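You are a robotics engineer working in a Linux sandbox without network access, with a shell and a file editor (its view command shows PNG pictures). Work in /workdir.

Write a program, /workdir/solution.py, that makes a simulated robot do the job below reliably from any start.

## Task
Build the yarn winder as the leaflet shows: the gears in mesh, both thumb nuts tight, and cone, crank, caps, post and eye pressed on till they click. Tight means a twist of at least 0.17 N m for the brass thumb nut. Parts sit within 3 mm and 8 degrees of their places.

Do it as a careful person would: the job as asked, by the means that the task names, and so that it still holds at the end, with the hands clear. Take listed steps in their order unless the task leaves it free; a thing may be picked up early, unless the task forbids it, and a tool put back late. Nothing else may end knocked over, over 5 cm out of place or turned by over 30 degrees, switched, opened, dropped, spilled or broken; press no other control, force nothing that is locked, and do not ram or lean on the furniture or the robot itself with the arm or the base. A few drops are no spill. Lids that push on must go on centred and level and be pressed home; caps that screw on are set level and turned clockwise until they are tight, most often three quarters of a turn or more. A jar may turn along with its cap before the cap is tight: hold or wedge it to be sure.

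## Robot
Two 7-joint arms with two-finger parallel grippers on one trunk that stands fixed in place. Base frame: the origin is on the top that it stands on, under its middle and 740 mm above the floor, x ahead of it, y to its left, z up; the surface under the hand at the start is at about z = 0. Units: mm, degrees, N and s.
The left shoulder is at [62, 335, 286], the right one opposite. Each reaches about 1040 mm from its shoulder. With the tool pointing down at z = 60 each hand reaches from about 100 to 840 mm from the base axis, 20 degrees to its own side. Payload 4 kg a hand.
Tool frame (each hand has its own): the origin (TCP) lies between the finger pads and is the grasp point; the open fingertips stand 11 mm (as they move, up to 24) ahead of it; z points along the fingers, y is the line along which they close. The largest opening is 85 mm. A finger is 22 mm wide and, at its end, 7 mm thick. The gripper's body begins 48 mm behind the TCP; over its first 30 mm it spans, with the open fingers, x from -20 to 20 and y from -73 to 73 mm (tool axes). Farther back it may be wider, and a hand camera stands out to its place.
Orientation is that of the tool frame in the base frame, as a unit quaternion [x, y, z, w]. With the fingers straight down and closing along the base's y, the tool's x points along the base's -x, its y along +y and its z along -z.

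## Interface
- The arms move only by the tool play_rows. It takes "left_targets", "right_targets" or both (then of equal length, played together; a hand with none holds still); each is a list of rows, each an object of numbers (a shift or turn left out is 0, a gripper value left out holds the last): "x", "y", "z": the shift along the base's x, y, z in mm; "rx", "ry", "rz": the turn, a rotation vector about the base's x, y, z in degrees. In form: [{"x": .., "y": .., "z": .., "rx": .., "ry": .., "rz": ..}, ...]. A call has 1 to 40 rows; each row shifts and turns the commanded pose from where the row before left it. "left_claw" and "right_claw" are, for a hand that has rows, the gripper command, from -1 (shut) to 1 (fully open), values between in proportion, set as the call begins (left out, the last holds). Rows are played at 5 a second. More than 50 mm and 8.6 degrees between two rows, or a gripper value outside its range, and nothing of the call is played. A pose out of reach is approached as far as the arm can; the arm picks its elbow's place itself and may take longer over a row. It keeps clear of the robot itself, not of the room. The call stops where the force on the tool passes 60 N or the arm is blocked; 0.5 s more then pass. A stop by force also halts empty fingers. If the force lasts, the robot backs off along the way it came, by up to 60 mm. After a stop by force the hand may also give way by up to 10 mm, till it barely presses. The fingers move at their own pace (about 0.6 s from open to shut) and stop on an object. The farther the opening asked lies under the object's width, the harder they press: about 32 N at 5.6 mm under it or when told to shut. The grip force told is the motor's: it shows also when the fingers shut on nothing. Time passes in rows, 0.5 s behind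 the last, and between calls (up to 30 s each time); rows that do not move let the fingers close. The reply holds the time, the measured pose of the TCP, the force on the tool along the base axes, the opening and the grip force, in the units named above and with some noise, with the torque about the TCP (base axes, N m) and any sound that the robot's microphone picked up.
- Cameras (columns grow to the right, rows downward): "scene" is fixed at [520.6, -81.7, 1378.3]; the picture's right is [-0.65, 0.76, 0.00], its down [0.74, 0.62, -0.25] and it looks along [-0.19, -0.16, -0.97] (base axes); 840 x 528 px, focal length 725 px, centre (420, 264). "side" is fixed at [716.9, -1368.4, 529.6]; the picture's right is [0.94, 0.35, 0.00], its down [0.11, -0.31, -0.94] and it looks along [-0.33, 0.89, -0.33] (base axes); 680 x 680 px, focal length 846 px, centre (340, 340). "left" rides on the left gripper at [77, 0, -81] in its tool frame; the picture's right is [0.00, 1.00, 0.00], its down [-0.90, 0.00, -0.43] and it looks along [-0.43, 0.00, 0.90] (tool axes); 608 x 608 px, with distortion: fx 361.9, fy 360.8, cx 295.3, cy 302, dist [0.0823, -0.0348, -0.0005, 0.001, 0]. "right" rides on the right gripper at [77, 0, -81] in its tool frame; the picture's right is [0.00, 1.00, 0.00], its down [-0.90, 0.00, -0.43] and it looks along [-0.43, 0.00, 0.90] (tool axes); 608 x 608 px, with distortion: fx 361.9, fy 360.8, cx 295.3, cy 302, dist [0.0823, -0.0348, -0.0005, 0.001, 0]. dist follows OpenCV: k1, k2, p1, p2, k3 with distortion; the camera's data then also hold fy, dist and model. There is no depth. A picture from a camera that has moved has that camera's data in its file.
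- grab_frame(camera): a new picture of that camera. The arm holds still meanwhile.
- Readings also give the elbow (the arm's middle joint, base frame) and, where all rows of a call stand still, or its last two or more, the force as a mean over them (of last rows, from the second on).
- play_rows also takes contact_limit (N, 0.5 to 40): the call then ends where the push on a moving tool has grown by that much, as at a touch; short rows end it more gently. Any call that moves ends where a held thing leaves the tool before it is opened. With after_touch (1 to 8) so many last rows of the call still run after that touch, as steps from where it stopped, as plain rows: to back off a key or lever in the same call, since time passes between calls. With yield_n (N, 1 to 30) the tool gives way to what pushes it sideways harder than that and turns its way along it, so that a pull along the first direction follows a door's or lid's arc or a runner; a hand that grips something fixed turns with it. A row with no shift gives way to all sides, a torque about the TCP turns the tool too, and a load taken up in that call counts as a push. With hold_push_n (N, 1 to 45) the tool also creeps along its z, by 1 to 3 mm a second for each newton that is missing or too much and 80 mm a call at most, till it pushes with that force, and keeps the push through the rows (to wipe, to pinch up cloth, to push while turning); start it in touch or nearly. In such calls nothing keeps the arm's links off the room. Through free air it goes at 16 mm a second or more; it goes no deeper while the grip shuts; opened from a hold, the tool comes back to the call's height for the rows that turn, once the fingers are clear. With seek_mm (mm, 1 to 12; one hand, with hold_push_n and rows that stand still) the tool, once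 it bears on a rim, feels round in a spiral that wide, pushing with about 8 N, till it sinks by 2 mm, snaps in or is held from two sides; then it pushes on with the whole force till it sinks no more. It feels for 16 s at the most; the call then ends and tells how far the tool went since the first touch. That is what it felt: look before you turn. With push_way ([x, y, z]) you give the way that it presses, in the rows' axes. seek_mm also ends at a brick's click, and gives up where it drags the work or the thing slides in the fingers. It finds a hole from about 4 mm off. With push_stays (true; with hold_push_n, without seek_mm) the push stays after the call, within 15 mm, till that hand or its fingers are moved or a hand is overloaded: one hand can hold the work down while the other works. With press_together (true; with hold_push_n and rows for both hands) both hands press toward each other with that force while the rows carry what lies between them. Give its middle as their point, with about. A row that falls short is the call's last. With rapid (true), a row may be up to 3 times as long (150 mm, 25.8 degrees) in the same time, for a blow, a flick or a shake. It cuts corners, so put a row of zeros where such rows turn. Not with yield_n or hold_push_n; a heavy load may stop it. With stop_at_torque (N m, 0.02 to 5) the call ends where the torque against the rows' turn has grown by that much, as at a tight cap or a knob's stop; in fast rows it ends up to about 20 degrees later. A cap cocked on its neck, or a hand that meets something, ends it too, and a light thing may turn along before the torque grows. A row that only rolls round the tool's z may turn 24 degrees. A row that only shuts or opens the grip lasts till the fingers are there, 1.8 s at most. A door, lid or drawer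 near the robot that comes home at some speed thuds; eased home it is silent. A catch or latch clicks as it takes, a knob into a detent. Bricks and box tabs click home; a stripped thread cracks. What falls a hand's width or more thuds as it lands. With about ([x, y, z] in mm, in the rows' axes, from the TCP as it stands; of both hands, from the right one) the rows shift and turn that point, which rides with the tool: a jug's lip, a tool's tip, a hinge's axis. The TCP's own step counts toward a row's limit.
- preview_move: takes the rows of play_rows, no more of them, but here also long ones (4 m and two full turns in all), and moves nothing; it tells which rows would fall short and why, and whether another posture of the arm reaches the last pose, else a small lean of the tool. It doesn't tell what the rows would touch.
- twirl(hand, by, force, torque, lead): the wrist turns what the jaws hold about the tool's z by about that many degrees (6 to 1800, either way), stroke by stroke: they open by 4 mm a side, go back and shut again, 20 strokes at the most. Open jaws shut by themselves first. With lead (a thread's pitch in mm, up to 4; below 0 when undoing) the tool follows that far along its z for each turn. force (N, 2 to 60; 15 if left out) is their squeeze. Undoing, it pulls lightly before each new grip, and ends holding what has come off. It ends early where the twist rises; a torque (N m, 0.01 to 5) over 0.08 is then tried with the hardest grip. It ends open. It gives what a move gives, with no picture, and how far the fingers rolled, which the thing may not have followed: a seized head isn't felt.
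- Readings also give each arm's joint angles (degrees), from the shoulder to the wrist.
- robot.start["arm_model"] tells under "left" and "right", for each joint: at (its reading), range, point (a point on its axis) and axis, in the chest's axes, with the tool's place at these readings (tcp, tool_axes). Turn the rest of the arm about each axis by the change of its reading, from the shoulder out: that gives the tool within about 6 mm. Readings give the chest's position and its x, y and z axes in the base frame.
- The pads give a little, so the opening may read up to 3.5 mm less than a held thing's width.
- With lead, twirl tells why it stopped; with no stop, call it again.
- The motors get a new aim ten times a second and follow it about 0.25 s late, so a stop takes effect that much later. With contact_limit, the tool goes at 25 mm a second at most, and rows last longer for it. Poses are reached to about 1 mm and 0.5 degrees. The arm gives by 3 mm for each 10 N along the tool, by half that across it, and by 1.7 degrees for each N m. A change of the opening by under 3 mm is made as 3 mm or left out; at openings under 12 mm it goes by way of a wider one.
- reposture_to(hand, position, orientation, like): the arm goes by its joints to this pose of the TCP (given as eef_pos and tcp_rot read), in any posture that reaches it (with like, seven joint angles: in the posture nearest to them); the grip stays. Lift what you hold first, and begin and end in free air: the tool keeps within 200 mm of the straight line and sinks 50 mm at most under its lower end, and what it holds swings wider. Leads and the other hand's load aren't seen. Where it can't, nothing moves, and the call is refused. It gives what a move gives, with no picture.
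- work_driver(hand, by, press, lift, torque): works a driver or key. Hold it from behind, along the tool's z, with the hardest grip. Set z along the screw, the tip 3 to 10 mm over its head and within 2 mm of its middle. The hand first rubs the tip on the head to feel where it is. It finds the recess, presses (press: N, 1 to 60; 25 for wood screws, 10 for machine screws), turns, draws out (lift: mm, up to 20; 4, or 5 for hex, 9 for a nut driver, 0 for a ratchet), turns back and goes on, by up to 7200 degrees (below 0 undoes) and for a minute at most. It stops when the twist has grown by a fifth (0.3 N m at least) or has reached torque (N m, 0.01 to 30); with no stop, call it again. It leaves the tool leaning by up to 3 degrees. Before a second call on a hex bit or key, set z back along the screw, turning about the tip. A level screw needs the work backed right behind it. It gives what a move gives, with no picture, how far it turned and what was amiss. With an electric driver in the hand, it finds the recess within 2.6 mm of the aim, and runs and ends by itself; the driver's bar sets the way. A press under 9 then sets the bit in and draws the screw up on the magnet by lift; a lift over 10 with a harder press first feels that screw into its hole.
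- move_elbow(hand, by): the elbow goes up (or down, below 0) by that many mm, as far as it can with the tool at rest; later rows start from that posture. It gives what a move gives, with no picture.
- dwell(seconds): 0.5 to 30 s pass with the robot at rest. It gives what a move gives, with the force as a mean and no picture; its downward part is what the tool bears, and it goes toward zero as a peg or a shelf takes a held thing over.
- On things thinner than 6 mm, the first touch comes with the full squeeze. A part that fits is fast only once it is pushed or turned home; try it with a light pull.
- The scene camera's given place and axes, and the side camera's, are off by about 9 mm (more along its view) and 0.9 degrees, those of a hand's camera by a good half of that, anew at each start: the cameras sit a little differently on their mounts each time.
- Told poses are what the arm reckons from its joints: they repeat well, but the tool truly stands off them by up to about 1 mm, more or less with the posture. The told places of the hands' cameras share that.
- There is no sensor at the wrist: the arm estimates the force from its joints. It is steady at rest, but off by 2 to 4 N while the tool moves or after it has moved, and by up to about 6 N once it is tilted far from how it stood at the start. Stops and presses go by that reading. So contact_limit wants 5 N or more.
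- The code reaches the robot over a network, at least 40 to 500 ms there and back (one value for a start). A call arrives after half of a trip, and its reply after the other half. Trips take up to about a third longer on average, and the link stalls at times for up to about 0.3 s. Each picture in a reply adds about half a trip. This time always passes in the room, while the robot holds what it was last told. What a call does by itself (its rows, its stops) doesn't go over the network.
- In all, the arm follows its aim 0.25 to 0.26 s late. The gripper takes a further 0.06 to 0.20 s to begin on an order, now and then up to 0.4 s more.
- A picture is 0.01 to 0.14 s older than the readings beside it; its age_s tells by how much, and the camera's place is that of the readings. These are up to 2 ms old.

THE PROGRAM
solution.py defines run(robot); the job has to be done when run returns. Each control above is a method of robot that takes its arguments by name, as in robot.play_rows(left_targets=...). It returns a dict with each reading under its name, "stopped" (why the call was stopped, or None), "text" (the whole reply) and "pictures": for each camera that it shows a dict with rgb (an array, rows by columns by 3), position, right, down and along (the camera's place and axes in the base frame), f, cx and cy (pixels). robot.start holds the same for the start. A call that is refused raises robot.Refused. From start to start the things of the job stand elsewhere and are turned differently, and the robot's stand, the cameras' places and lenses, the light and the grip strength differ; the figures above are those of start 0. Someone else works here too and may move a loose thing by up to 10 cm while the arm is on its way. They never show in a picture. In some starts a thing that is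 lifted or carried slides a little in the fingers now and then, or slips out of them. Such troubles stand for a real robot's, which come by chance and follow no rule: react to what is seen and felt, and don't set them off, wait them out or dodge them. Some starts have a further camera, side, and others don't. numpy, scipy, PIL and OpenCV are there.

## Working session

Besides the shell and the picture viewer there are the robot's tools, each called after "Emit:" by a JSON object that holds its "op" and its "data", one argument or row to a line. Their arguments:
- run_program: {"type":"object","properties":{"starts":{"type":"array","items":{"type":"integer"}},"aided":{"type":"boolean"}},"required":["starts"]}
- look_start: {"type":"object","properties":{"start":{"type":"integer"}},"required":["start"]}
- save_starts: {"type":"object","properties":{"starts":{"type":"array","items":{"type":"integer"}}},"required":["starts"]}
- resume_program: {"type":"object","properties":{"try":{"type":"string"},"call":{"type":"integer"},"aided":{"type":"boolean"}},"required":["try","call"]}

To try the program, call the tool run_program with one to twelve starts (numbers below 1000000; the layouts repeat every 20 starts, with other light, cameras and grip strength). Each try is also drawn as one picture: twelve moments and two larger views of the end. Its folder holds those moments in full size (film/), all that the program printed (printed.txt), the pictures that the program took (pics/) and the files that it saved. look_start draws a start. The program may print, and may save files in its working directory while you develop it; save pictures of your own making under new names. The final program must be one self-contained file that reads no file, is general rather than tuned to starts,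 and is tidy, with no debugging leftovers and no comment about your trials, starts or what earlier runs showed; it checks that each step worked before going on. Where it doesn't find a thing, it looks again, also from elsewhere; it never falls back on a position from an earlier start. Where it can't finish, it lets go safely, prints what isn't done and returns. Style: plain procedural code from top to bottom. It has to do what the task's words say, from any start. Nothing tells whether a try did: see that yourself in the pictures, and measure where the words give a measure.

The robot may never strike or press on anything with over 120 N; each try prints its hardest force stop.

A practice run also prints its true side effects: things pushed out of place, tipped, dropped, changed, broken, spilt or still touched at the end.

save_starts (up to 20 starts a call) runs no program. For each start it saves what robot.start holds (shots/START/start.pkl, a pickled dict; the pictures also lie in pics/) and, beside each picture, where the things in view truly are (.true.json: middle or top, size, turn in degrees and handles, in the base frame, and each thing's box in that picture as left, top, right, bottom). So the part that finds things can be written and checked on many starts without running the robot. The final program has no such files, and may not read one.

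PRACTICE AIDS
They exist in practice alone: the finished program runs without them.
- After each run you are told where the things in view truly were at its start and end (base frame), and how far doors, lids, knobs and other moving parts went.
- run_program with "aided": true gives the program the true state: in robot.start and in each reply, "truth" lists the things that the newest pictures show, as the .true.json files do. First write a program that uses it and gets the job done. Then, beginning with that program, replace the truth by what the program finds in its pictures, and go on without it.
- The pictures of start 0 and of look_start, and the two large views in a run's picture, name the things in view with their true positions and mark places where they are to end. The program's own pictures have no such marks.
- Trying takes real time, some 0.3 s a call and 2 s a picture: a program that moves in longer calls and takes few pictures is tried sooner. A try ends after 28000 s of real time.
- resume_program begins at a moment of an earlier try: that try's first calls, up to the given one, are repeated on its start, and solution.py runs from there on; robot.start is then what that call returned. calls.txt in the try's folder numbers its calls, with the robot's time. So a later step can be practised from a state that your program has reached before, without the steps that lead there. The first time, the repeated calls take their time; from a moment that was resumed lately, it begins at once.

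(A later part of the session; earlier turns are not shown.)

```bash
cd /workdir; cat src/g_plan.py src/h_handle.py
```

```text
# ---------------------------------------------------------------- choosing hands and grasps

def hold(z, width, depth, yaws=None, x=0.0):
    """A place to grip a part: how wide it is there, how far the fingertips pass it, and the yaws unless it is round."""
    return Record(point=np.array([x, 0, z]), width=width, depth=depth, yaws=yaws, endwise=False)


def endwise(length, depth, x=0.0):
    """A grip on top and bottom of a part that lies on its side."""
    return Record(point=np.array([x, 0, length / 2]), width=length, depth=depth, yaws=(90, -90), endwise=True)


SQUARELY = (0, 90, 180, 270)
HOLDS = {
    "bush": [hold(15, 12.6, 7)],
    "pinion": [hold(44, 20, 9)],
    "double gear": [hold(29, 20, 6)],
    "drive gear": [hold(44, 20, 9)],
    "spacer": [hold(22, 16, 8)],
    "bridge": [hold(5, 32, 8, (0, 180))],
    "nut": [hold(9, 25, 6)],
    "platter": [hold(19, 23.8, 6)],
    "cone": [hold(50, 33.5, 8), hold(59, 32, 8)],
    "green cap": [hold(7, 27.9, 5)],
    "crank": [hold(7, 27, 5.5, (0, 180), x=-3)],
    "grip": [hold(13, 19.8, 7)],
    "end cap": [hold(6, 16, 4)],
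    "post": [hold(79, 13.8, 9, SQUARELY)],
    "eye": [hold(8, 15.8, 6, (90, 270)), hold(22.2, 18.9, 6, (0, 180))],
}
HOLDS_FOR_MOVING = {
    "bush": [hold(21, 12.6, 7), hold(1.2, 19.6, 4), endwise(26.8, 6)],
    "pinion": [hold(27, 20, 7)],
    "double gear": [hold(5, 52, 5)],
    "drive gear": [hold(16, 58, 5)],
    "spacer": [hold(10, 16, 7), endwise(32, 6)],
    "bridge": [hold(5, 32, 8, (0, 180), x) for x in (-68, 68)],
    "nut": [hold(5.5, 25, 4), endwise(14, 6)],
    "platter": [hold(5, 55.8, 5)],
    "cone": [endwise(77.7, 8)],
    "green cap": [endwise(14, 6)],
    "crank": [hold(31, 7.7, 7, x=CRANK_PIN), endwise(13, 6, x=5)],
    "grip": [hold(18, 19.8, 7), endwise(24, 6)],
    "end cap": [hold(8.5, 16, 4), endwise(12.8, 6)],
    "post": [hold(45, 13.8, 6, SQUARELY)],
    "eye": [endwise(31.6, 5)],
}
SCANT_GRIPS = ((5, 5), (0, 4), (-5, 5), (6.5, 4), (0, 3), (-6.5, 4), (7, 3), (-7, 3))


def fit_fingers(place, aim, T, own, near):
    """How the fingers get round a part: less deep, off the middle or less open where they would touch something."""
    side = 1 if (T @ aim)[2, 0] > 0 else -1
    for gap, (shift, depth) in itertools.product((14, 7), [(0, place.depth), (0, 0.75 * place.depth), *SCANT_GRIPS]):
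        G = aim @ pose((side * shift, 0, depth - fingertip(place.width)))
        parted = [hand_boxes(place.width + 4), hand_boxes(place.width + gap)]
        if (above_table(hand_boxes(place.width), T @ G) > 1.3 and all(clearance(boxes, T @ G, own) > 0.8 for boxes in parted)
                and all(clearance(boxes, T @ G, near) > 2.2 for boxes in parted)):
            cost = 3 * abs(place.depth - depth) + 2 * abs(shift) + 5 * (14 - gap)
            return Record(hold=place, G=G, opening=place.width + gap, cost=cost)
    return None


def grasps(kind, holds, T, tilts, cloud=None, spacing=15):
    """Ways to grip a part that rests at T: records with the hold, the opening and the tool's pose in the part's frame."""
    result, own, level = [], apply(T, SHAPES[kind].cloud), heading(T[2, :2])
    near = own[:0] if cloud is None else cloud[cdist(cloud, own[::10]).min(axis=1) < 60]
    for rank, place in enumerate(holds):
        yaws = place.yaws or (range(0, 360, spacing) if abs(T[2, 2]) > 0.97 else (level, level + 180))
        for yaw, tilt in itertools.product(yaws, tilts):
            aim = pointing(place.point, yaw, tilt)
            if place.endwise:
                aim, tilt = pose(place.point) @ spin(level + tilt) @ pose(turn=(yaw, 0, 0)), 90
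            roll = abs((T @ aim)[2, 1])
            grasp = fit_fingers(place, aim, T, own, near) if roll < 0.7 and lean(T @ aim) > 117 else None
            if grasp:
                grasp.tilt, grasp.cost = tilt, grasp.cost + 30 * rank + 200 * max(roll - 0.2, 0)
                result.append(grasp)
    return result


def stand_off(kind, grasp):
    """How far back from a grasp the fingers are clear of the part, and the camera sees it well."""
    return max(55, 20 + fingertip(grasp.hold.width) - apply(inv(grasp.G), SHAPES[kind].corners)[:, 2].min())


def effort(hand, poses, width, cloud, least_room):
    """What it costs to have the hand at these poses; infinite where it has no room or can't reach."""
    if any(hand == barred and norm(step_between(poses[0], T)) < 12 for barred, T in world.barred):
        return np.inf
    boxes = hand_boxes(width)
    room = min(clearance(boxes, T, cloud) for T in poses)
    if room < least_room or min(above_table(boxes, T) for T in poses) < 1:
        return np.inf
    Q = []
    for T in (poses[0], poses[-1]):
        Q.append(easiest_posture(hand, T))
        if Q[-1] is None:
            return np.inf
    crowding = max(430 - norm(poses[0][:2, 3] - world.arms[other_hand(hand)].shoulder[:2]), 0)
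    crowding += max(260 - off_wall(world.arms[hand].shoulder), 0)
    tightness = 4 * max(14 - room, 0) + 3 * max(24 - headroom(poses[-1], width), 0)
    return strain(world.arms[hand], np.array(Q)).max() + tightness + 0.7 * crowding


def effort_on_table(hand, kind, T, grasp, cloud):
    """The cost of taking up, or setting down, a part at T."""
    poses = [backed(T @ grasp.G, stand_off(kind, grasp) * share) for share in (0, 0.3, 0.6, 1)]
    return grasp.cost + effort(hand, poses, grasp.opening, cloud, 2.2)


def seat_of(step):
    below = world.built[step.on].T if step.on in world.built else seat_of(step_for(step.on))
    return below @ step.place


def best_seat(hand, step, G, width, cloud):
    """Of the turns of the part that are alike in its seat, the easiest for this grasp: its cost and the turn."""
    seat = seat_of(step)
    turns = np.arange(0, 360, step.alike)
    if step.alike < 90:
        across = heading(world.base.T[:3, 0]) - heading((seat @ G)[:3, 1]) + 90
        turns = across + turns + (0 if step.fit != "thread" else step.sweep / 2)
    if step.fit == "thread":
        turns = turns[[0, len(turns) // 2]]
    best = (np.inf, 0)
    for turn in turns:
        T = seat @ spin(turn) @ G
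        cost = effort(hand, [raised(T, height) for height in (0, 20, 40, 70)], width + 8, cloud, 1.5)
        if step.sweep and cost < np.inf:
            swept = T @ spin(step.sweep)
            cost = max(cost, effort(hand, [swept], width + 8, cloud, 1.5))
            if cost < np.inf and abs(easiest_posture(hand, swept)[6] - easiest_posture(hand, T)[6]) > 150:
                continue
        best = min(best, (cost, turn))
    return best


def direct_plan(step, part, T, seat_costs):
    """The easiest way to take the part from T straight to its seat: cost, hand and grasp."""
    best = (np.inf, None, None)
    if lean(T) > 10:
        return best
    cloud = obstacles(part)
    for hand, grasp in itertools.product(HANDS, grasps(part.kind, HOLDS[part.kind], T, [0])):
        key = (hand, grasp.cost, round(heading(grasp.G[:3, 1])) % 360 * (step.alike >= 90))
        if key not in seat_costs:
            seat_costs[key] = best_seat(hand, step, grasp.G, grasp.hold.width, cloud)[0]
        cost = seat_costs[key] + 25 * (hand != world.last_hand)
        if cost < best[0]:
            cost += effort_on_table(hand, part.kind, T, grasp, cloud)
            best = (cost, hand, grasp) if cost < best[0] else best
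    return best


def free_spots(part, hand):
    """Empty places on the mat, those first that are roomy and handy."""
    grid = np.array([(x, y, 0) for x in range(-350, 351, 25) for y in range(-260, 111, 25) if not -185 < y < -115])
    spots = apply(world.room, grid) * (1, 1, 0)
    cloud = obstacles(part)[::3]
    room = np.array([norm(cloud[:, :2] - spot[:2], axis=1).min() for spot in spots])
    room -= norm(SHAPES[part.kind].corners[:, :2], axis=1).max()
    reach = np.array([np.abs(norm(spots[:, :2] - world.arms[h].shoulder[:2], axis=1) - 470) for h in HANDS])
    cost = (np.maximum(reach[HANDS.index(hand)] - 90, 0) + 0.4 * np.maximum(reach - 150, 0).sum(axis=0)
            + 3 * np.maximum(70 - room, 0) + 0.15 * norm(grid, axis=1) + 40 * (grid[:, 1] < -150))
    chosen = []
    for i in np.argsort(cost):
        if room[i] > 22 and len(chosen) < 14 and all(norm(spots[i] - spot) > 55 for spot in chosen):
            chosen.append(spots[i])
    return chosen


def release(kind, T, G, width):
    """The pose in which to let a part go for it to come to rest at T, or None.

    Where the hand would lie too flat or touch the table, the part is tipped a little or held a little higher.
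    """
    shape, slant = SHAPES[kind], 180 - lean(T @ G)
    foot = norm(shape.corners[shape.corners[:, 2] < 1, :2] - shape.centroid[:2], axis=1).min()
    safe_tip = 0.6 * heading((shape.centroid[2], foot)) * (lean(T) < 1)
    for tip in np.linspace(0, min(safe_tip, slant), 4):
        tipped = stepped(T, np.r_[0, 0, 0, tip * unit(np.cross((T @ G)[:3, 2], (0, 0, -1)))])
        tipped = raised(tipped, -apply(tipped, shape.corners)[:, 2].min())
        drop = max(1.3 - above_table(hand_boxes(width), tipped @ G), 0)
        if slant - tip < 55 and drop < 1:
            break
    return raised(tipped, drop) if slant - tip < 63 and drop < 8 and abs((T @ G)[2, 1]) < 0.25 else None


def places_to_set_down(part, hand, grasp, attitude):
    """Yields poses where this hand can set the part down in an attitude, the easiest turns at each spot first."""
    cloud, let_go_at = obstacles(part), release(part.kind, attitude, grasp.G, grasp.hold.width)
    for spot in [] if let_go_at is None else free_spots(part, hand):
        places = [pose(spot) @ spin(yaw) for yaw in range(0, 360, 20)]
        costs = [effort_on_table(hand, part.kind, place @ let_go_at, grasp, cloud) for place in places]
        yield from (places[i] @ attitude for i in np.argsort(costs)[:2] if costs[i] < np.inf)


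def attitude_of(part):
    """The pose of a part on the table, turned as it is now."""
    T = pose(-part.T[:3, 3]) @ part.T
    return raised(T, -apply(T, SHAPES[part.kind].corners)[:, 2].min())


def ways_to_take(kind, T, cloud, to_stand=False, spacing=15):
    """The grasps on a part at T that have room and are in reach, the easiest of each sort, as hand and grasp.

    With to_stand, only those that can set it down upright.
    """
    ways = []
    for grasp in grasps(kind, HOLDS[kind] + HOLDS_FOR_MOVING[kind], T, range(-180, 180, spacing), cloud, spacing):
        last = release(kind, np.eye(4), grasp.G, grasp.hold.width) if to_stand else T
        if last is not None:
            slants = 180 - np.array([lean(T @ grasp.G), lean(last @ grasp.G)])
            extra = 0.02 * slants @ slants + to_stand * (10 * last[2, 3] + 2 * lean(last))
            ways += [(effort_on_table(hand, kind, T, grasp, cloud) + extra, hand, grasp) for hand in HANDS]
    sorts = {}
    for cost, hand, grasp in sorted(ways, key=lambda way: way[0]):
        if cost < np.inf:
            sorts.setdefault((hand, grasp.tilt, grasp.hold.endwise), (hand, grasp))
    return list(sorts.values())


def detour_plan(part, spacing=15):
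    """A way to set a part down better: hand, grasp and pose.

    It is stood up where it can be built in from, or else laid where it can be stood up from.
    """
    cloud, seat_costs, second_best = obstacles(part), {}, None
    for hand, grasp in ways_to_take(part.kind, part.T, cloud, True, spacing)[:8]:
        for T in itertools.islice(places_to_set_down(part, hand, grasp, np.eye(4)), 16):
            if direct_plan(step_for(part.kind), part, T, seat_costs)[0] < np.inf:
                return hand, grasp, T
            second_best = second_best or (hand, grasp, T)
    for hand, grasp in [] if second_best else ways_to_take(part.kind, part.T, cloud, False, spacing)[:12]:
        side = grasp.G[:3, 2] * (-1, -1, 0) + 1e-3 * grasp.G[:3, 0]
        attitude = lying(part.kind, heading(side)) if lean(part.T) > 150 else attitude_of(part)
        for T in itertools.islice(places_to_set_down(part, hand, grasp, attitude), 8):
            if ways_to_take(part.kind, T, cloud, True):
                return hand, grasp, T
            if norm(T[:3, 3] - part.T[:3, 3]) > 50:
                second_best = second_best or (hand, grasp, T)
    return second_best


def depth_in(kind, T, cloud):
    """How deep the points of a cloud lie inside a part at T."""
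    shape = SHAPES[kind]
    outside = apply(inv(T), cloud) @ shape.planes[:, :3].T + shape.planes[:, 3]
    return -np.maximum.reduceat(outside, shape.first_plane, axis=1).min(initial=0)


def shoves(part):
    """Yields the ways to push a part along with shut fingers: cost, hand, their pose behind it, direction, free length."""
    shape, cloud, boxes = SHAPES[part.kind], obstacles(part), hand_boxes(0)
    own, centre = apply(part.T, shape.cloud), apply(part.T, shape.centroid)
    near = cloud[norm(cloud - centre, axis=1) < shape.radius + 120]
    allowed = depth_in(part.kind, part.T, near) + 2
    for angle in heading(part.T[:3, 0 if abs(part.T[2, 2]) > 0.7 else 2]) + np.arange(0, 360, 22.5):
        way, options = spin(angle)[:3, 0], []
        for turn in itertools.product(range(0, 360, 45), (0, -25, -50)):
            aim = pointing(centre, angle + turn[0], turn[1])
            aim = raised(aim, max(own[:, 2].min(), 0) + 3 - above_table(boxes, aim))
            behind = (pose(-way * back) @ aim for back in range(10, int(shape.radius) + 30, 2))
            start, free = next((T for T in behind if clearance(boxes, T, own) > 3), None), 0
            while (start is not None and free <= 100 and clearance(boxes, pose(way * free) @ start, cloud) > 1.5
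                   and depth_in(part.kind, pose(way * free) @ part.T, near) < allowed):
                free += 10
            for hand in HANDS if free > 20 else ():
                cost = effort(hand, [backed(start, back) for back in (0, 20, 40, 60)], 0, cloud, 1.5)
                options += [(cost + 40 * (turn[0] % 90 > 0) - 2 * turn[1] - free, hand, start, way, free - 10)]
        yield from sorted((option for option in options if option[0] < np.inf), key=lambda option: option[0])[:1]


def shove_plan(part):
    """The shortest push after which a part can be gripped, or else the one into most room: hand, start pose and shift."""
    options, cloud = sorted(shoves(part), key=lambda option: option[0]), obstacles(part)
    for length, (_, hand, start, way, free) in itertools.product((20, 40, 60, 80, 100), options):
        if length <= free and ways_to_take(part.kind, pose(way * length) @ part.T, cloud):
            return hand, start, way * min(length + 20, free)

    def room_after(shift):
        middle = apply(part.T, SHAPES[part.kind].middle) + shift
        return min(norm((cloud - middle) * (1, 1, 0.2), axis=1).min(), off_wall(middle))

    pushes = [(hand, start, way * min(free, 40)) for _, hand, start, way, free in options]
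    return max([push for push in pushes if room_after(push[2]) > room_after(0)], key=lambda push: room_after(push[2]),
               default=None)


def parts_in_the_way(part):
    """The loose parts near one that has no room for a grasp, those first whose going alone would help."""
    near = [other for other in all_but(part, *world.built.values())
            if other.kind in HOLDS and norm(other.T[:2, 3] - part.T[:2, 3]) < 200]
    near.sort(key=lambda other: norm(other.T[:2, 3] - part.T[:2, 3]))
    if not ways_to_take(part.kind, part.T, obstacles(part, *near)):
        return []
    return sorted(near, key=lambda other: not ways_to_take(part.kind, part.T, obstacles(part, other)))
# ---------------------------------------------------------------- taking and setting down

def reach(hand, goal, width=None, work=None):
    """Travels to a pose; where that fails, the pose of the work there is not planned again."""
    if not travel(hand, goal, width):
        world.barred.append((hand, goal if work is None else work))
        raise Setback(f"the {hand} arm found no way")


def grip(part, hand, grasp):
    """Goes in along the fingers and shuts them on a part."""
    goal, before = part.T @ grasp.G, tool(hand)
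    go_straight(hand, goal, contact_limit=10)
    if is_at(hand, goal):
        set_jaws(hand, 0)
    log("grip", part.kind, hand, "tilt", grasp.tilt, step_between(goal, tool(hand)), readings(hand))  #D
    if not -4 < opening(hand) - grasp.hold.width < 3:
        set_jaws(hand, grasp.opening)
        go_straight(hand, before)
        world.barred.append((hand, goal))
        raise Setback(f"the grip on the {part.kind} failed")
    in_hand = inv(tool(hand)) @ part.T
    part.in_hand = pose((0, -apply(in_hand, grasp.hold.point)[1], 0)) @ in_hand
    part.hand, part.width, part.grasp, part.attitude = hand, grasp.hold.width, grasp, attitude_of(part)


def take(part, hand, grasp):
    """Looks at a part from close by, grips it and lifts it. Leaves it if it stands other than was planned for."""
    distance, planned = stand_off(part.kind, grasp), part.T @ grasp.G
    reach(hand, backed(planned, distance), grasp.opening, planned)
    view = photograph(hand)
    look_at_loose_part(part, view)
    keep("take_" + part.kind, view, part.T[:3, 3], 150, 2)  #D
    if norm(step_between(planned, part.T @ grasp.G)) > 9:
        return False
    go_straight(hand, backed(part.T @ grasp.G, distance - 12), grasp.opening)
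    grip(part, hand, grasp)
    cloud, boxes = obstacles(), part_boxes(part.kind)
    heights = [height for height in (35, 50, 65, 80) if clearance(boxes, raised(part.T, height), cloud) > 5]
    go_straight(hand, raised(tool(hand), min(heights, default=35)))
    return True


def look_at_held_part(part, view):
    """Measures how a part sits in the fingers, where it may have slid or swung."""
    frame, reaches = view.tool @ pose(apply(part.in_hand, part.grasp.hold.point)), (9, 5, 3, 2, 1.5)
    fits = [fit_thing(part, [view], (1.5, 0.4, 0.3, 0, 0, 2), frame=frame, reaches=reaches[skip:]) for skip in (0, 2)]
    T, score = max(fits, key=lambda fit: fit[1])
    first = step_between(part.in_hand, inv(view.tool) @ T), score  #D
    best = needed = score * (1.35 if norm(T[:3, 3] - part.T[:3, 3]) < 2 else 1.1)
    for slide, swing in ((0, 0), (4, 0), (-4, 0), (0, 8), (0, -8), (0, 18), (0, -18), (9, 0)):
        start = frame @ pose((0, 0, slide), (0, swing, 0)) @ inv(frame) @ part.T
        other, other_score = fit_thing(part, [view], (3, 0.4, 3, 0, 6, 5), start, frame=frame, reaches=reaches)
        if not slide and not swing: second = step_between(part.in_hand, inv(view.tool) @ other), other_score  #D
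        other_score -= 0.006 * np.degrees(np.arccos(min(other[:3, 2] @ part.T[:3, 2], 1)))
        if other_score > best:
            T, best = other, other_score
    log("in hand", part.kind, first[0], "%.2f" % first[1], *(["USED", step_between(part.in_hand, inv(view.tool) @ T), "%.2f" % best] if best > needed else ["loose %.2f" % second[1]]))  #D
    part.T, part.in_hand = T, inv(view.tool) @ T


def set_down(part, T):
    """Brings a held part to rest on the table at pose T."""
    hand, let_go_at = part.hand, release(part.kind, T, part.grasp.G, part.width)
    reach(hand, raised(let_go_at, 30) @ inv(part.in_hand), work=let_go_at @ part.grasp.G)
    view = photograph(hand)
    look_at_held_part(part, view)
    keep("down_" + part.kind, view, part.T[:3, 3], 150, 2)  #D
    goal = let_go_at @ inv(part.in_hand)
    goal = raised(goal, max(2.5 - above_table(hand_boxes(part.width), goal), 0))
    go_straight(hand, raised(goal, 8))
    go_straight(hand, raised(goal, -2), pace=3, contact_limit=5)
    log("set down", part.kind, step_between(T, part.T), readings(hand))  #D
    part.hand, part.T = None, T
    set_jaws(hand, part.grasp.opening)
    go_straight(hand, backed(tool(hand), stand_off(part.kind, part.grasp)))


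def put_aside(part):
    """Sets a held part down at a free place: upright if its grasp allows, else as it lay, and at worst where it is."""
    hand = part.hand
    for attitude in (np.eye(4), part.attitude):
        for T in itertools.islice(places_to_set_down(part, hand, part.grasp, attitude), 4):
            if travel(hand, raised(release(part.kind, T, part.grasp.G, part.width), 30) @ inv(part.in_hand)):
                return set_down(part, T)
    let_go(part)


def let_go(part):
    """Lowers a held part till it touches something, opens the fingers and draws them back."""
    hand, height = part.hand, apply(part.T, SHAPES[part.kind].corners)[:, 2].min()
    go_straight(hand, raised(tool(hand), -height - 2), pace=6, contact_limit=6)
    part.hand = None
    lose(part)
    set_jaws(hand, part.grasp.opening)
    go_straight(hand, backed(tool(hand), stand_off(part.kind, part.grasp)))


def shove(part):
    """Pushes a part that can't be gripped into the open, and looks where it has got to."""
    plan, world.barred = shove_plan(part), []
    if plan:
        hand, start, shift = plan
        log("shove", part.kind, hand, fmt(part.T), fmt(start), shift)  #D
        reach(hand, backed(start, 60), 0, start)
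        go_straight(hand, start, 0, contact_limit=8)
        if is_at(hand, start):
            go_straight(hand, pose(shift) @ start, pace=5, contact_limit=7)
            part.T = pose(tool(hand)[:3, 3] - start[:3, 3]) @ part.T
        log("shoved", step_between(start, tool(hand)), readings(hand))  #D
        go_straight(hand, pose(-2 * unit(shift)) @ tool(hand))
        go_straight(hand, backed(tool(hand), 60))
    lose(part)
    raise Setback(f"the {part.kind} lay where no grip was possible")


def move_to_better_place(part):
    """Stands a part up in good reach, or else clears a neighbour away from it, or else shoves it."""
    plan = detour_plan(part) or detour_plan(part, 5)
    for other in [] if plan else parts_in_the_way(part):
        plan = detour_plan(other)
        if plan:
            part = other
            break
    if not plan:
        return shove(part)
    hand, grasp, T = plan
    log("detour", part.kind, hand, grasp.tilt, fmt(part.T), "to", fmt(T))  #D
    if take(part, hand, grasp):
        set_down(part, T)


def is_on_winder(part):
    return np.all(np.abs(apply(inv(world.base.T) @ part.T, SHAPES[part.kind].middle)[:2]) < (120, 50))


def fetch(step):
    """Gets a part for the step into a hand that can build it in; one that has fallen on the winder goes first."""
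    for _ in range(8):
        seat_costs, parts = {}, loose_parts(step.kind)
        parts = list(filter(is_on_winder, parts)) or parts
        plans = [direct_plan(step, part, part.T, seat_costs) + (part,) for part in parts]
        cost, hand, grasp, part = min(plans, key=lambda plan: plan[0])
        if cost == np.inf:
            move_to_better_place(part)
        elif take(part, hand, grasp):
            return part
    raise Setback(f"the {step.kind} could not be brought to hand")
```

```bash
cd /workdir; cat src/i_build.py
```

```text
# ---------------------------------------------------------------- building

def make_step(name, kind, on, place, entry, fit="loose", alike=15, turns=(), sweep=0):
    """A step of the leaflet.

    entry: the height over its seat where the part meets what takes it. alike: the turn after which it looks the same.
    turns: the turns to try where it stops short. sweep: how far the hand has to turn with it.
    """
    rest = {"loose": 2, "socket": 2, "thread": 8, "click": 4}[fit]
    return Record(name=name, kind=kind, on=on, place=pose(place), entry=entry, fit=fit, alike=alike, turns=turns,
                  sweep=sweep, rest=rest)


MESH, SQUARE = (6, -6, 12, -12, 18), (5, -5)
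STEPS = [
    make_step("first bush", "bush", "base", (AXLES[0], 0, 14), 30),
    make_step("second bush", "bush", "base", (AXLES[1], 0, 14), 30),
    make_step("third bush", "bush", "base", (AXLES[2], 0, 14), 30),
    make_step("pinion", "pinion", "base", (AXLES[0], 0, 16.9), 27, alike=180),
    make_step("double gear", "double gear", "base", (AXLES[1], 0, 16.9), 27, alike=180, turns=MESH),
    make_step("drive gear", "drive gear", "base", (AXLES[2], 0, 16.9), 27, alike=180, turns=MESH),
    make_step("first spacer", "spacer", "base", (STUDS[0], 0, 14), 52),
    make_step("second spacer", "spacer", "base", (STUDS[1], 0, 14), 52),
    make_step("bridge", "bridge", "base", (15, 0, 46), 36, alike=360, turns=(1, -1, 0)),
    make_step("first nut", "nut", "base", (STUDS[0], 0, 54), 12, "thread", sweep=72),
    make_step("second nut", "nut", "base", (STUDS[1], 0, 54), 12, "thread", sweep=72),
    make_step("platter", "platter", "pinion", (0, 0, 55), 10, "socket", turns=range(-10, -101, -10), sweep=100),
    make_step("cone", "cone", "platter", (0, 0, 11), 16, "click"),
    make_step("green cap", "green cap", "cone", (0, 0, 70), 8, "click"),
    make_step("crank", "crank", "drive gear", (0, 0, 55), 10, "click", 360, (10, -10, 20, -20, 32, -32, 45)),
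    make_step("grip", "grip", "crank", (CRANK_PIN, 0, 13), 32),
    make_step("end cap", "end cap", "crank", (CRANK_PIN, 0, 37.5), 7.5, "click"),
    make_step("post", "post", "base", (*POST_PEG, 14), 14.5, "click", 90, SQUARE),
    make_step("eye", "eye", "post", (0, 0, 91.7), 9.3, "click", 180, SQUARE),
]
TURNING = ("pinion", "double gear", "drive gear", "crank", "grip", "end cap")


def step_for(kind):
    return next(step for step in STEPS if step.kind == kind)


def move_built(name, motion):
    """Moves a built part on the map, with all that sits on it."""
    world.built[name].T = motion @ world.built[name].T
    for step in STEPS:
        if step.on == name and step.name in world.built:
            move_built(step.name, motion)


def fit_winder(view, start, reaches=(8, 5, 3, 2, 1.5)):
    """Fits the parts that don't turn, from a start pose of the base. Returns the pose and the score."""
    things = [thing for thing in world.built.values() if thing.kind not in TURNING]
    moved = [Record(kind=thing.kind, T=start @ inv(world.base.T) @ thing.T) for thing in things]
    motion, score = fit_edges(moved, [view], (3, 3, 0, 0, 0, 1.5), reaches, others=all_but(*things))
    return motion @ start, score


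def look_at_winder(view):
    """Follows the winder, which stands loose, by the edges of what is built so far."""
    T, score = fit_winder(view, world.base.T)
    if score < 0.62:
        starts = [world.base.T @ pose((x, y, 0)) for x, y in itertools.product((-6, 0, 6), repeat=2)]
        T, score = max([fit_winder(view, start) for start in starts], key=lambda fit: fit[1])
    log("winder", step_between(world.base.T, T), "%.2f" % score)  #D
    if score < 0.25:
        keep("lost_winder", view, None, 304, 1)  #D
        world.winder_lost = True
        raise Setback("the winder is not where it was")
    move_built("base", T @ inv(world.base.T))


def find_winder():
    """Finds the winder again after it has been moved."""
    views = []
    for _ in range(5):
        view = look_down(world.base.T[:3, 3], 250, lambda view: novelty(view, views))
        if view:
            views.append(view)
            rough = spot_base(view)[1]
            starts = [rough @ pose((x, y, 0)) for x in range(-24, 25, 8) for y in (-6, 0, 6)]
            T, score = max([fit_winder(view, start) for start in starts], key=lambda fit: fit[1])
            log("find winder", fmt(T), score)  #D
            if score > 0.4:
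                move_built("base", T @ inv(world.base.T))
                world.winder_lost = False
                return
    raise Setback("the winder was not found again")


def look_at_support(step, view):
    """Measures the part that takes the next one, which has some play and may have turned."""
    if step.on in ("base", "pinion"):
        return
    thing = world.built[step.on]
    turns = {"drive gear": range(-8, 9, 4), "crank": range(-30, 31, 5)}.get(step.on, [0])
    fits = [fit_thing(thing, [view], (0.15, 0.15, 0, 0, 0, 8 * (len(turns) > 1)), thing.T @ spin(turn)) for turn in turns]
    T, score = max(fits, key=lambda fit: fit[1] - 0.001 * abs(step_between(thing.T, fit[0])[5]))
    log("support", step.on, step_between(thing.T, T), [round(float(f[1]), 2) for f in fits])  #D
    if score > 0.25 and norm(T[:3, 3] - thing.T[:3, 3]) < 2.5:
        move_built(step.on, T @ inv(thing.T))


def height_over(part, seat):
    return part.T[2, 3] - seat[2, 3]


def line_up(part, step):
    """Brings a held part just over its seat, by a picture of both. Returns the seat."""
    hand = part.hand
    cost, turn = best_seat(hand, step, inv(part.in_hand), part.width, obstacles(part))
    if cost == np.inf:
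        raise Setback(f"the {part.kind} can't be put in as it is held")
    for _ in range(3):
        goal = seat_of(step) @ spin(turn) @ inv(part.in_hand)
        reach(hand, raised(goal, step.entry + 14), work=goal)
        view = photograph(hand)
        look_at_held_part(part, view)
        look_at_winder(view)
        look_at_support(step, view)
        keep("line_" + part.kind, view, part.T[:3, 3], 200, 2)  #D
        seat = seat_of(step) @ spin(turn)
        if norm(step_between(goal, seat @ inv(part.in_hand))) < 7:
            break
    go_straight(hand, raised(seat, step.entry + 3) @ inv(part.in_hand))
    log("hover", step_between(seat, part.T), readings(hand))  #D
    return seat


def push(hand, force, steps=still(4), **options):
    play(hand, steps, hold_push_n=force, push_way=[0, 0, -1], **options)
    log("push", force, options, readings(hand), said()[-60:])  #D


def work_down(part, step, seat):
    """Lowers a part, feeling and turning where it stops short. Tells whether it got in."""
    hand = part.hand
    go_straight(hand, raised(seat, -2) @ inv(part.in_hand), pace=4, contact_limit=7)
    log("lower", step_between(seat, part.T), readings(hand))  #D
    stuck_at = height_over(part, seat) if step.fit == "socket" and height_over(part, seat) > step.entry - 2 else np.inf
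    for turn in (*step.turns, None):
        if step.rest < height_over(part, seat) < stuck_at - 1.2:
            before = height_over(part, seat)
            push(hand, 8, seek_mm=3)
            log("sought", step_between(seat, part.T))  #D
            stuck_at = height_over(part, seat)
            if stuck_at < before - 2:
                seat = pose((part.T[:3, 3] - seat[:3, 3]) * (1, 1, 0)) @ seat
        if height_over(part, seat) <= min(step.rest + 3, step.entry - 3) or turn is None:
            break
        goal = raised(seat @ spin(turn), height_over(part, seat)) @ inv(part.in_hand)
        poses = [tool(hand)] + line(tool(hand), goal, 10, 5.5)
        push(hand, 4, [step_between(a, b) for a, b in zip(poses, poses[1:])])
        log("twist", turn, step_between(seat, part.T))  #D
    return height_over(part, seat) <= min(step.rest + 3, step.entry - 3)


def lift_off(part, step, seat):
    go_straight(part.hand, raised(tool(part.hand), step.entry + 10 - height_over(part, seat)), pace=8)


def put_on(part, step):
    """Gets a held part onto what takes it. Returns its seat, turned as the part is."""
    for _ in range(4):
        seat = line_up(part, step)
        if work_down(part, step, seat) or has_clicked(step):
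            return seat @ spin(heading((inv(seat) @ part.T)[:3, 0]))
        lift_off(part, step, seat)
    raise Setback(f"the {step.name} would not go on")


def has_clicked(step):
    return step.fit == "click" and world.click_heard


def press_till_click(part, hand):
    """Presses on the top of a part with the shut fingers, harder and harder."""
    above, corners = tool(hand), SHAPES[part.kind].corners
    top = apply(part.T, (0, 0, corners[norm(corners[:, :2], axis=1) < 20, 2].max()))
    goal = pose(top - above[:3, 3]) @ raised(above, fingertip(0))
    set_jaws(hand, 0)
    go_straight(hand, raised(goal, 6))
    go_straight(hand, raised(goal, -6), pace=4, contact_limit=7)
    for force in (26, 35, 44):
        if not world.click_heard:
            push(hand, force)
            log("pressed", step_between(goal, tool(hand)))  #D
    go_straight(hand, above)
    set_jaws(hand, part.width + 8)


def screw_down(part, step, seat, hand):
    """Turns a nut clockwise, stroke by stroke, till it takes the twist asked for. Tells whether it did."""
    home, stops = raised(seat, 1) @ inv(part.in_hand), []
    if not part.hand:
        go_straight(hand, home, contact_limit=10)
    part.hand = None
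    for stroke in range(50):
        twist = 0.3 if stroke < 38 else 0.22
        stopped = play(hand, still(1) + [np.r_[0, 0, 0, 0, 0, -step.sweep / 4]] * 4, 0, stop_at_torque=twist)
        stops.append("torque" in (stopped or ""))
        if stroke % 10 == 0 or stroke > 28 or stopped: log("stroke", stroke, step_between(home, tool(hand)), readings(hand))  #D
        if opening(hand) < 0.6 * part.width:
            return False
        if sum(stops[-6:]) >= (5 if stroke < 28 else 4):
            return True
        back = step_between(tool(hand), home)
        play(hand, still(1) + [back * (1, 1, 1, 1, 1, 0)] + [back * (0, 0, 0, 0, 0, 0.25)] * 4, part.width + 8)
    return False


def height_as_seen(part, step, seat, hand):
    """Lets go, draws the hand back and measures how far over its seat the part sits."""
    part.hand, part.T, world.built[step.name] = None, seat, part
    set_jaws(hand, part.width + 8)
    top = apply(raised(seat, step.entry), SHAPES[part.kind].corners)[:, 2].max()
    go_straight(hand, raised(tool(hand), max(top + 30 - tool(hand)[2, 3], 0, 45 - norm(step_between(tool(hand), seat @ part.grasp.G)[:3]))))
    view = photograph(hand)
    look_at_winder(view)
    if step.on == "crank":
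        look_at_support(step, view)
    seat = part.T
    spread = (0, 0, 2, 0, 0, 0 if is_round(part.kind, seat) else 8)
    fits = [fit_thing(part, [view], spread, raised(seat, height)) for height in np.arange(0, step.entry + 3, 3)]
    T, score = max(fits, key=lambda fit: fit[1] - 0.002 * abs(fit[0][2, 3] - seat[2, 3]))
    log("check", part.kind, step_between(seat, T), "%.2f" % score, [(e["foot_top_z"], e["yaw"], e["tilt"]) for e in view.truth or [] if norm(e["centre"] - apply(seat, SHAPES[part.kind].middle)) < 16 and part.kind.split()[-1] in e["name"]])  #D
    keep("done_" + part.kind, view, part.T[:3, 3], 200, 2)  #D
    if score < 0.15 and not has_clicked(step):
        lose(world.built.pop(step.name))
        raise Setback(f"the {step.name} is not on its seat")
    part.T = raised(T, seat[2, 3] - T[2, 3])
    return T[2, 3] - seat[2, 3]


def grip_again(part, step, hand, height):
    """Takes hold of a part that sits too high. Returns its seat."""
    seat = world.built.pop(step.name).T
    part.T = raised(seat, height)
    grip(part, hand, part.grasp)
    return seat


def put_in(step):
    """Builds a part in, and checks that it sits home."""
    part = fetch(step)
    hand, world.click_heard = part.hand, False
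    for _ in range(3):
        seat = put_on(part, step)
        if step.fit == "click" and not world.click_heard:
            push(hand, 20)
            log("pushed", step_between(seat, part.T))  #D
        height = height_as_seen(part, step, seat, hand)
        if step.fit == "click" and not world.click_heard and height < step.entry - 2:
            press_till_click(part, hand)
            height = height_as_seen(part, step, part.T, hand)
        if has_clicked(step) or step.fit != "click" and height < 4:
            part.T = part.T @ spin(-step.alike * round(heading((inv(seat_of(step)) @ part.T)[:3, 0]) / step.alike))
            return
        lift_off(part, step, grip_again(part, step, hand, height))
    raise Setback(f"the {step.name} does not sit as it should")


def reach_over_nut(part, step):
    """Brings an open hand over a nut that is on its stud already. Returns the hand and the seat."""
    part.grasp = grasp = grasps(part.kind, HOLDS[part.kind], np.eye(4), [0])[0]
    part.width, part.in_hand = grasp.hold.width, inv(grasp.G)
    (_, turn), hand = min((best_seat(hand, step, grasp.G, part.width, obstacles(part)), hand) for hand in HANDS)
    goal = seat_of(step) @ spin(turn) @ grasp.G
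    reach(hand, raised(goal, 45), part.width + 8, goal)
    look_at_winder(photograph(hand))
    return hand, seat_of(step) @ spin(turn)


def screw_in(step):
    """Screws a nut down tight and checks that it sits home. A nut that is on the stud is never lifted."""
    on_stud = [part for part in loose_parts(step.kind)
               if lean(part.T) < 20 and norm((part.T - seat_of(step))[:3, 3] * (1, 1, 0.5)) < 9]
    part = on_stud[0] if on_stud else fetch(step)
    hand, seat = reach_over_nut(part, step) if on_stud else (part.hand, put_on(part, step))
    if not on_stud and height_over(part, seat) < 2:
        lift_off(part, step, seat)
        put_aside(part)
        lose(part)
        raise Setback(f"the {step.name} did not come to rest on its thread")
    tight = screw_down(part, step, seat, hand)
    if abs(height_as_seen(part, step, seat, hand)) > 2.8 or not tight:
        raise Setback(f"the {step.name} is not tight on the bridge")


def tidy_up(step):
    """After a setback: frees the hands, and finds again whatever has gone astray."""
    for hand in HANDS:
        if held_by(hand):
            put_aside(held_by(hand))
    if world.winder_lost:
        find_winder()
    world.built.pop(step.name, None)
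    if world.last_seen is not None or not loose_parts(step.kind):
        find_again()
    if not loose_parts(step.kind):
        world.things = all_but(*loose_parts())
        survey()
    if not loose_parts(step.kind):
        raise DeadEnd(f"the {step.kind} was not found")
    if not missing_kinds():
        remember_scene()


def build(step):
    world.barred = []
    for world.setbacks in range(16):
        try:
            tidy_up(step)
            save_state(step.name)  #D
            log("STEP", step.name, world.setbacks, "call", len(world.shots) + world.calls)  #D
            return screw_in(step) if step.fit == "thread" else put_in(step)
        except Setback as setback:
            print(f"{step.name}: {setback}")
            log("SETBACK", setback)  #D
            if step.name in world.built and has_clicked(step):
                return
    raise DeadEnd(f"the {step.name} could not be built in")


def clear_hands():
    """Sets down what a hand still holds, and draws both hands up and back."""
    for hand in HANDS:
        try:
            if held_by(hand):
                put_aside(held_by(hand))
            follow_route(hand, over(hand, tool(hand), 300, 2), 85)
        except (Setback, DeadEnd) as reason:
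            print(reason)
            if held_by(hand):
                let_go(held_by(hand))


def run(robot):
    steps = list(STEPS)
    try:
        survey(set_up(robot))
        while steps:
            build(steps[0])
            del steps[0]
        print("The yarn winder is built.")
    except (Setback, DeadEnd) as reason:
        print(f"Stopped: {reason}. Not done:", ", ".join(step.name for step in steps))
    clear_hands()
```

```bash
cd /workdir; cat all.sh; for f in /tmp/all_d/*.txt; do echo == $f; tail -30 $f; done; ps aux | grep t65 | grep -v grep
```

```text
#!/bin/bash
# usage: all.sh tag layouts...
tag=$1; shift; mkdir -p /tmp/all_$tag; cp solution.py /tmp/all_$tag/solution.py
export SOL=/tmp/all_$tag/solution.py
printf '%s\n' "$@" | OMP_NUM_THREADS=1 xargs -P ${P:-2} -I{} sh -c "timeout 900 python3 t65.py {} > /tmp/all_$tag/{}.txt 2>&1"
== /tmp/all_d/12.txt
== /tmp/all_d/19.txt
agent    10696  0.0  0.0   3660  2412 ?        S    13:04   0:00 xargs -P 2 -I{} sh -c timeout 900 python3 t65.py {} > /tmp/all_d/{}.txt 2>&1
agent    10697  0.0  0.1   5260  4200 ?        S    13:04   0:00 sh -c timeout 900 python3 t65.py 19 > /tmp/all_d/19.txt 2>&1
agent    10698  0.0  0.1   5260  4192 ?        S    13:04   0:00 sh -c timeout 900 python3 t65.py 12 > /tmp/all_d/12.txt 2>&1
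agent    10702  0.0  0.0   7696  3260 ?        S    13:04   0:00 timeout 900 python3 t65.py 19
agent    10703  0.0  0.0   7696  3232 ?        S    13:04   0:00 timeout 900 python3 t65.py 12
```

```bash
cd /workdir; cat mk.py; cat ed.py; cp solution.py /tmp/dev_solution.py; python3 - <<'E'
import glob
for f in sorted(glob.glob('src/*.py')):
    for i,l in enumerate(open(f),1):
        l=l.rstrip('\n')
        if len(l)>120 and not l.endswith('#D'):
            print(f,i,len(l)); print(l)
E
```

```text
import sys,glob,re
# usage: mk.py [final] [extra files...]
final='final' in sys.argv
extra=[a for a in sys.argv[1:] if a.endswith('.py')]
out=sys.argv[sys.argv.index('-o')+1] if '-o' in sys.argv else 'solution.py'
extra=[e for e in extra if e!=out]
parts=[open(f).read().strip('\n') for f in sorted(glob.glob('src/*.py'))]
s='\n\n\n'.join(parts)+'\n'
if final:
    s=''.join(l for l in s.splitlines(True) if not l.rstrip().endswith('#D')).replace('Refused as e:','Refused:')
else:
    s+='\n\n'+open('dev/debug.py').read()+''.join('\n\n'+open(e).read() for e in extra)
compile(s,out,'exec');open(out,'w').write(s);print(out,len(s.splitlines()),'lines')
def sub(path, old, new):
    path = path if '/' in path else [f for f in __import__('glob').glob('src/*.py') if f.startswith('src/'+path)][0]
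    s=open(path).read(); assert s.count(old)==1, (path, old[:60], s.count(old)); open(path,'w').write(s.replace(old,new))
def func(path, name, new):
    """replace top-level function"""
    import re
    path = path if '/' in path else [f for f in __import__('glob').glob('src/*.py') if f.startswith('src/'+path)][0]
    s=open(path).read()
    m=re.search(r'^def '+name+r'\(.*?(?=^\S|\Z)', s, re.S|re.M); m=re.search(r'^def '+name+r'\(.*\n(?:(?:[ \t].*)?\n)*', s, re.M); assert m,(path,name)
    open(path,'w').write(s[:m.start()]+(new.strip('\n')+'\n\n\n' if new.strip() else '')+s[m.end():])
src/b_shapes.py 54 122
    rings = np.vstack([np.linspace(a, b, int(norm(b - a, axis=1).max() / spacing) + 2) for a, b in zip(solid, solid[1:])])
src/b_shapes.py 103 122
PANELS = [apply(SHEET @ pose((80.9 * (column - 2), 0, 51.7 + 87.9 * row), (90, 0, 0)), loft((rectangle(40.45, 43.95), 0)))
src/c_vision.py 68 122
    values = cv2.remap(image, pixels.reshape(len(pixels), -1, 2), None, cv2.INTER_LINEAR, borderMode=cv2.BORDER_REPLICATE)
src/d_arms.py 52 122
    """Corrects joint angles till they give pose T; also tells which of them do. If bounded, joints stop at their ends."""
src/d_arms.py 94 121
    elbow = along * ahead + np.sqrt(upper ** 2 - along ** 2) * (np.cos(swing) * up + np.sin(swing) * np.cross(ahead, up))
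src/d_arms.py 119 122
    layers = ((11, 7.5, tip - 9, tip), (11, 13, tip - 38, tip - 7), (14, 22, tip - 38, tip - 23), (14, 33, -58, tip - 34))
src/e_motion.py 168 126
    heights = [high] + sorted((z for z in HEIGHTS if z > low and abs(z - high) > 15), key=lambda z: (z < high, abs(z - high)))
src/f_find.py 30 124
            follow_route(hand, pose(foot) @ spin(heading(tool(hand)[:3, 3] - foot)) @ pointing((radius, 0, 380), yaw), None)
src/f_find.py 53 121
    """Takes a picture of a place, from the viewpoint at a height over it that is worth most. None if there is no way."""
src/f_parts.py 110 122
        view.open |= table & (view.tint == tint) & beside(view, [thing for thing in built if tint_of(thing.kind) == tint])
src/f_parts.py 132 126
        rows, columns = np.unravel_index(np.resize(np.flatnonzero(zone), 1 + zone.sum())[::1 + zone.sum() // 150], zone.shape)
src/f_parts.py 167 123
    starts = [pose(away * shift) @ turned_about_middle(kind, T, angle) for shift in shifts for angle in HIDDEN_TURNS[kind]]
src/f_parts.py 210 141
        guess.evidence += weight * fit * max(settle(guess.kind, start, [view], (3, 2, 1.5))[1] for start in (T, guess.T)) if fit > 0.3 else 0
src/f_parts.py 247 121
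        if guess.rank < 0.08 or guess.kind not in missing_kinds() or any(overlap(guess, part) for part in loose_parts()):
src/f_parts.py 249 122
        rivals = [other.rank for other in pool if other.kind != guess.kind and norm(other.T[:2, 3] - guess.T[:2, 3]) < 20]
src/f_parts.py 290 121
    """Takes a picture of the part of the table that is most wanted. Returns the place aimed at, and the view or None."""
src/f_parts.py 321 133
        if thing is not part and world.setbacks < 2 and share > 0.9 and fit < 0.15 and norm(thing.T[:3, 3] - view.told[:3, 3]) < 300:
src/f_parts.py 325 128
    T, score = max([settle(part.kind, start, [view], (8, 5, 3, 2, 1.5)) for start in (part.T, shifted)], key=lambda fit: fit[1])
src/f_refind.py 28 123
    """How far the views agree that the places around a point have a part's colour. Returns a lookup and the best place."""
src/f_refind.py 107 123
    scores = np.array([fit_edges([thing], [view], (0.3, 0.3, 0.3, 0, 0, 0), (2, 1.5), others=others)[1] for view in views])
src/f_refind.py 111 125
    thing.merit = (thing.score - 0.15) * lengths.sum() * max(0.6 + thing.colour, 0.2) * (1.15 if even else 1 / (1 + off / 2))
src/f_refind.py 125 121
    for start in [raised(seat_of(step), height) for step in open_steps(kind) for height in range(0, int(step.entry), 4)]:
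src/f_refind.py 134 126
            fits += [rate_pose(kind, settle(kind, even, views)[0], views, lookup, True) for even in at_rest(kind, fits[-1].T)]
src/f_refind.py 151 127
        suspect.certainty = fit.merit / shape.radius * (fit.score > (0.28 if fit.colour > 0.1 else 0.38) and fit.colour > -0.3)
src/f_refind.py 216 129
            suspects.append(Record(kind=step.kind, point=point, promise=0.1 + 0.22 * (norm((point - world.last_seen)[:2]) < 25)))
src/g_plan.py 57 125
        if (above_table(hand_boxes(place.width), T @ G) > 1.3 and all(clearance(boxes, T @ G, own) > 0.8 for boxes in parted)
src/g_plan.py 65 122
    """Ways to grip a part that rests at T: records with the hold, the opening and the tool's pose in the part's frame."""
src/g_plan.py 254 123
    """Yields the ways to push a part along with shut fingers: cost, hand, their pose behind it, direction, free length."""
src/g_plan.py 276 122
    """The shortest push after which a part can be gripped, or else the one into most room: hand, start pose and shift."""
src/i_build.py 97 122
    fits = [fit_thing(thing, [view], (0.15, 0.15, 0, 0, 0, 8 * (len(turns) > 1)), thing.T @ spin(turn)) for turn in turns]
src/i_build.py 217 140
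    go_straight(hand, raised(tool(hand), max(top + 30 - tool(hand)[2, 3], 0, 45 - norm(step_between(tool(hand), seat @ part.grasp.G)[:3]))))
```

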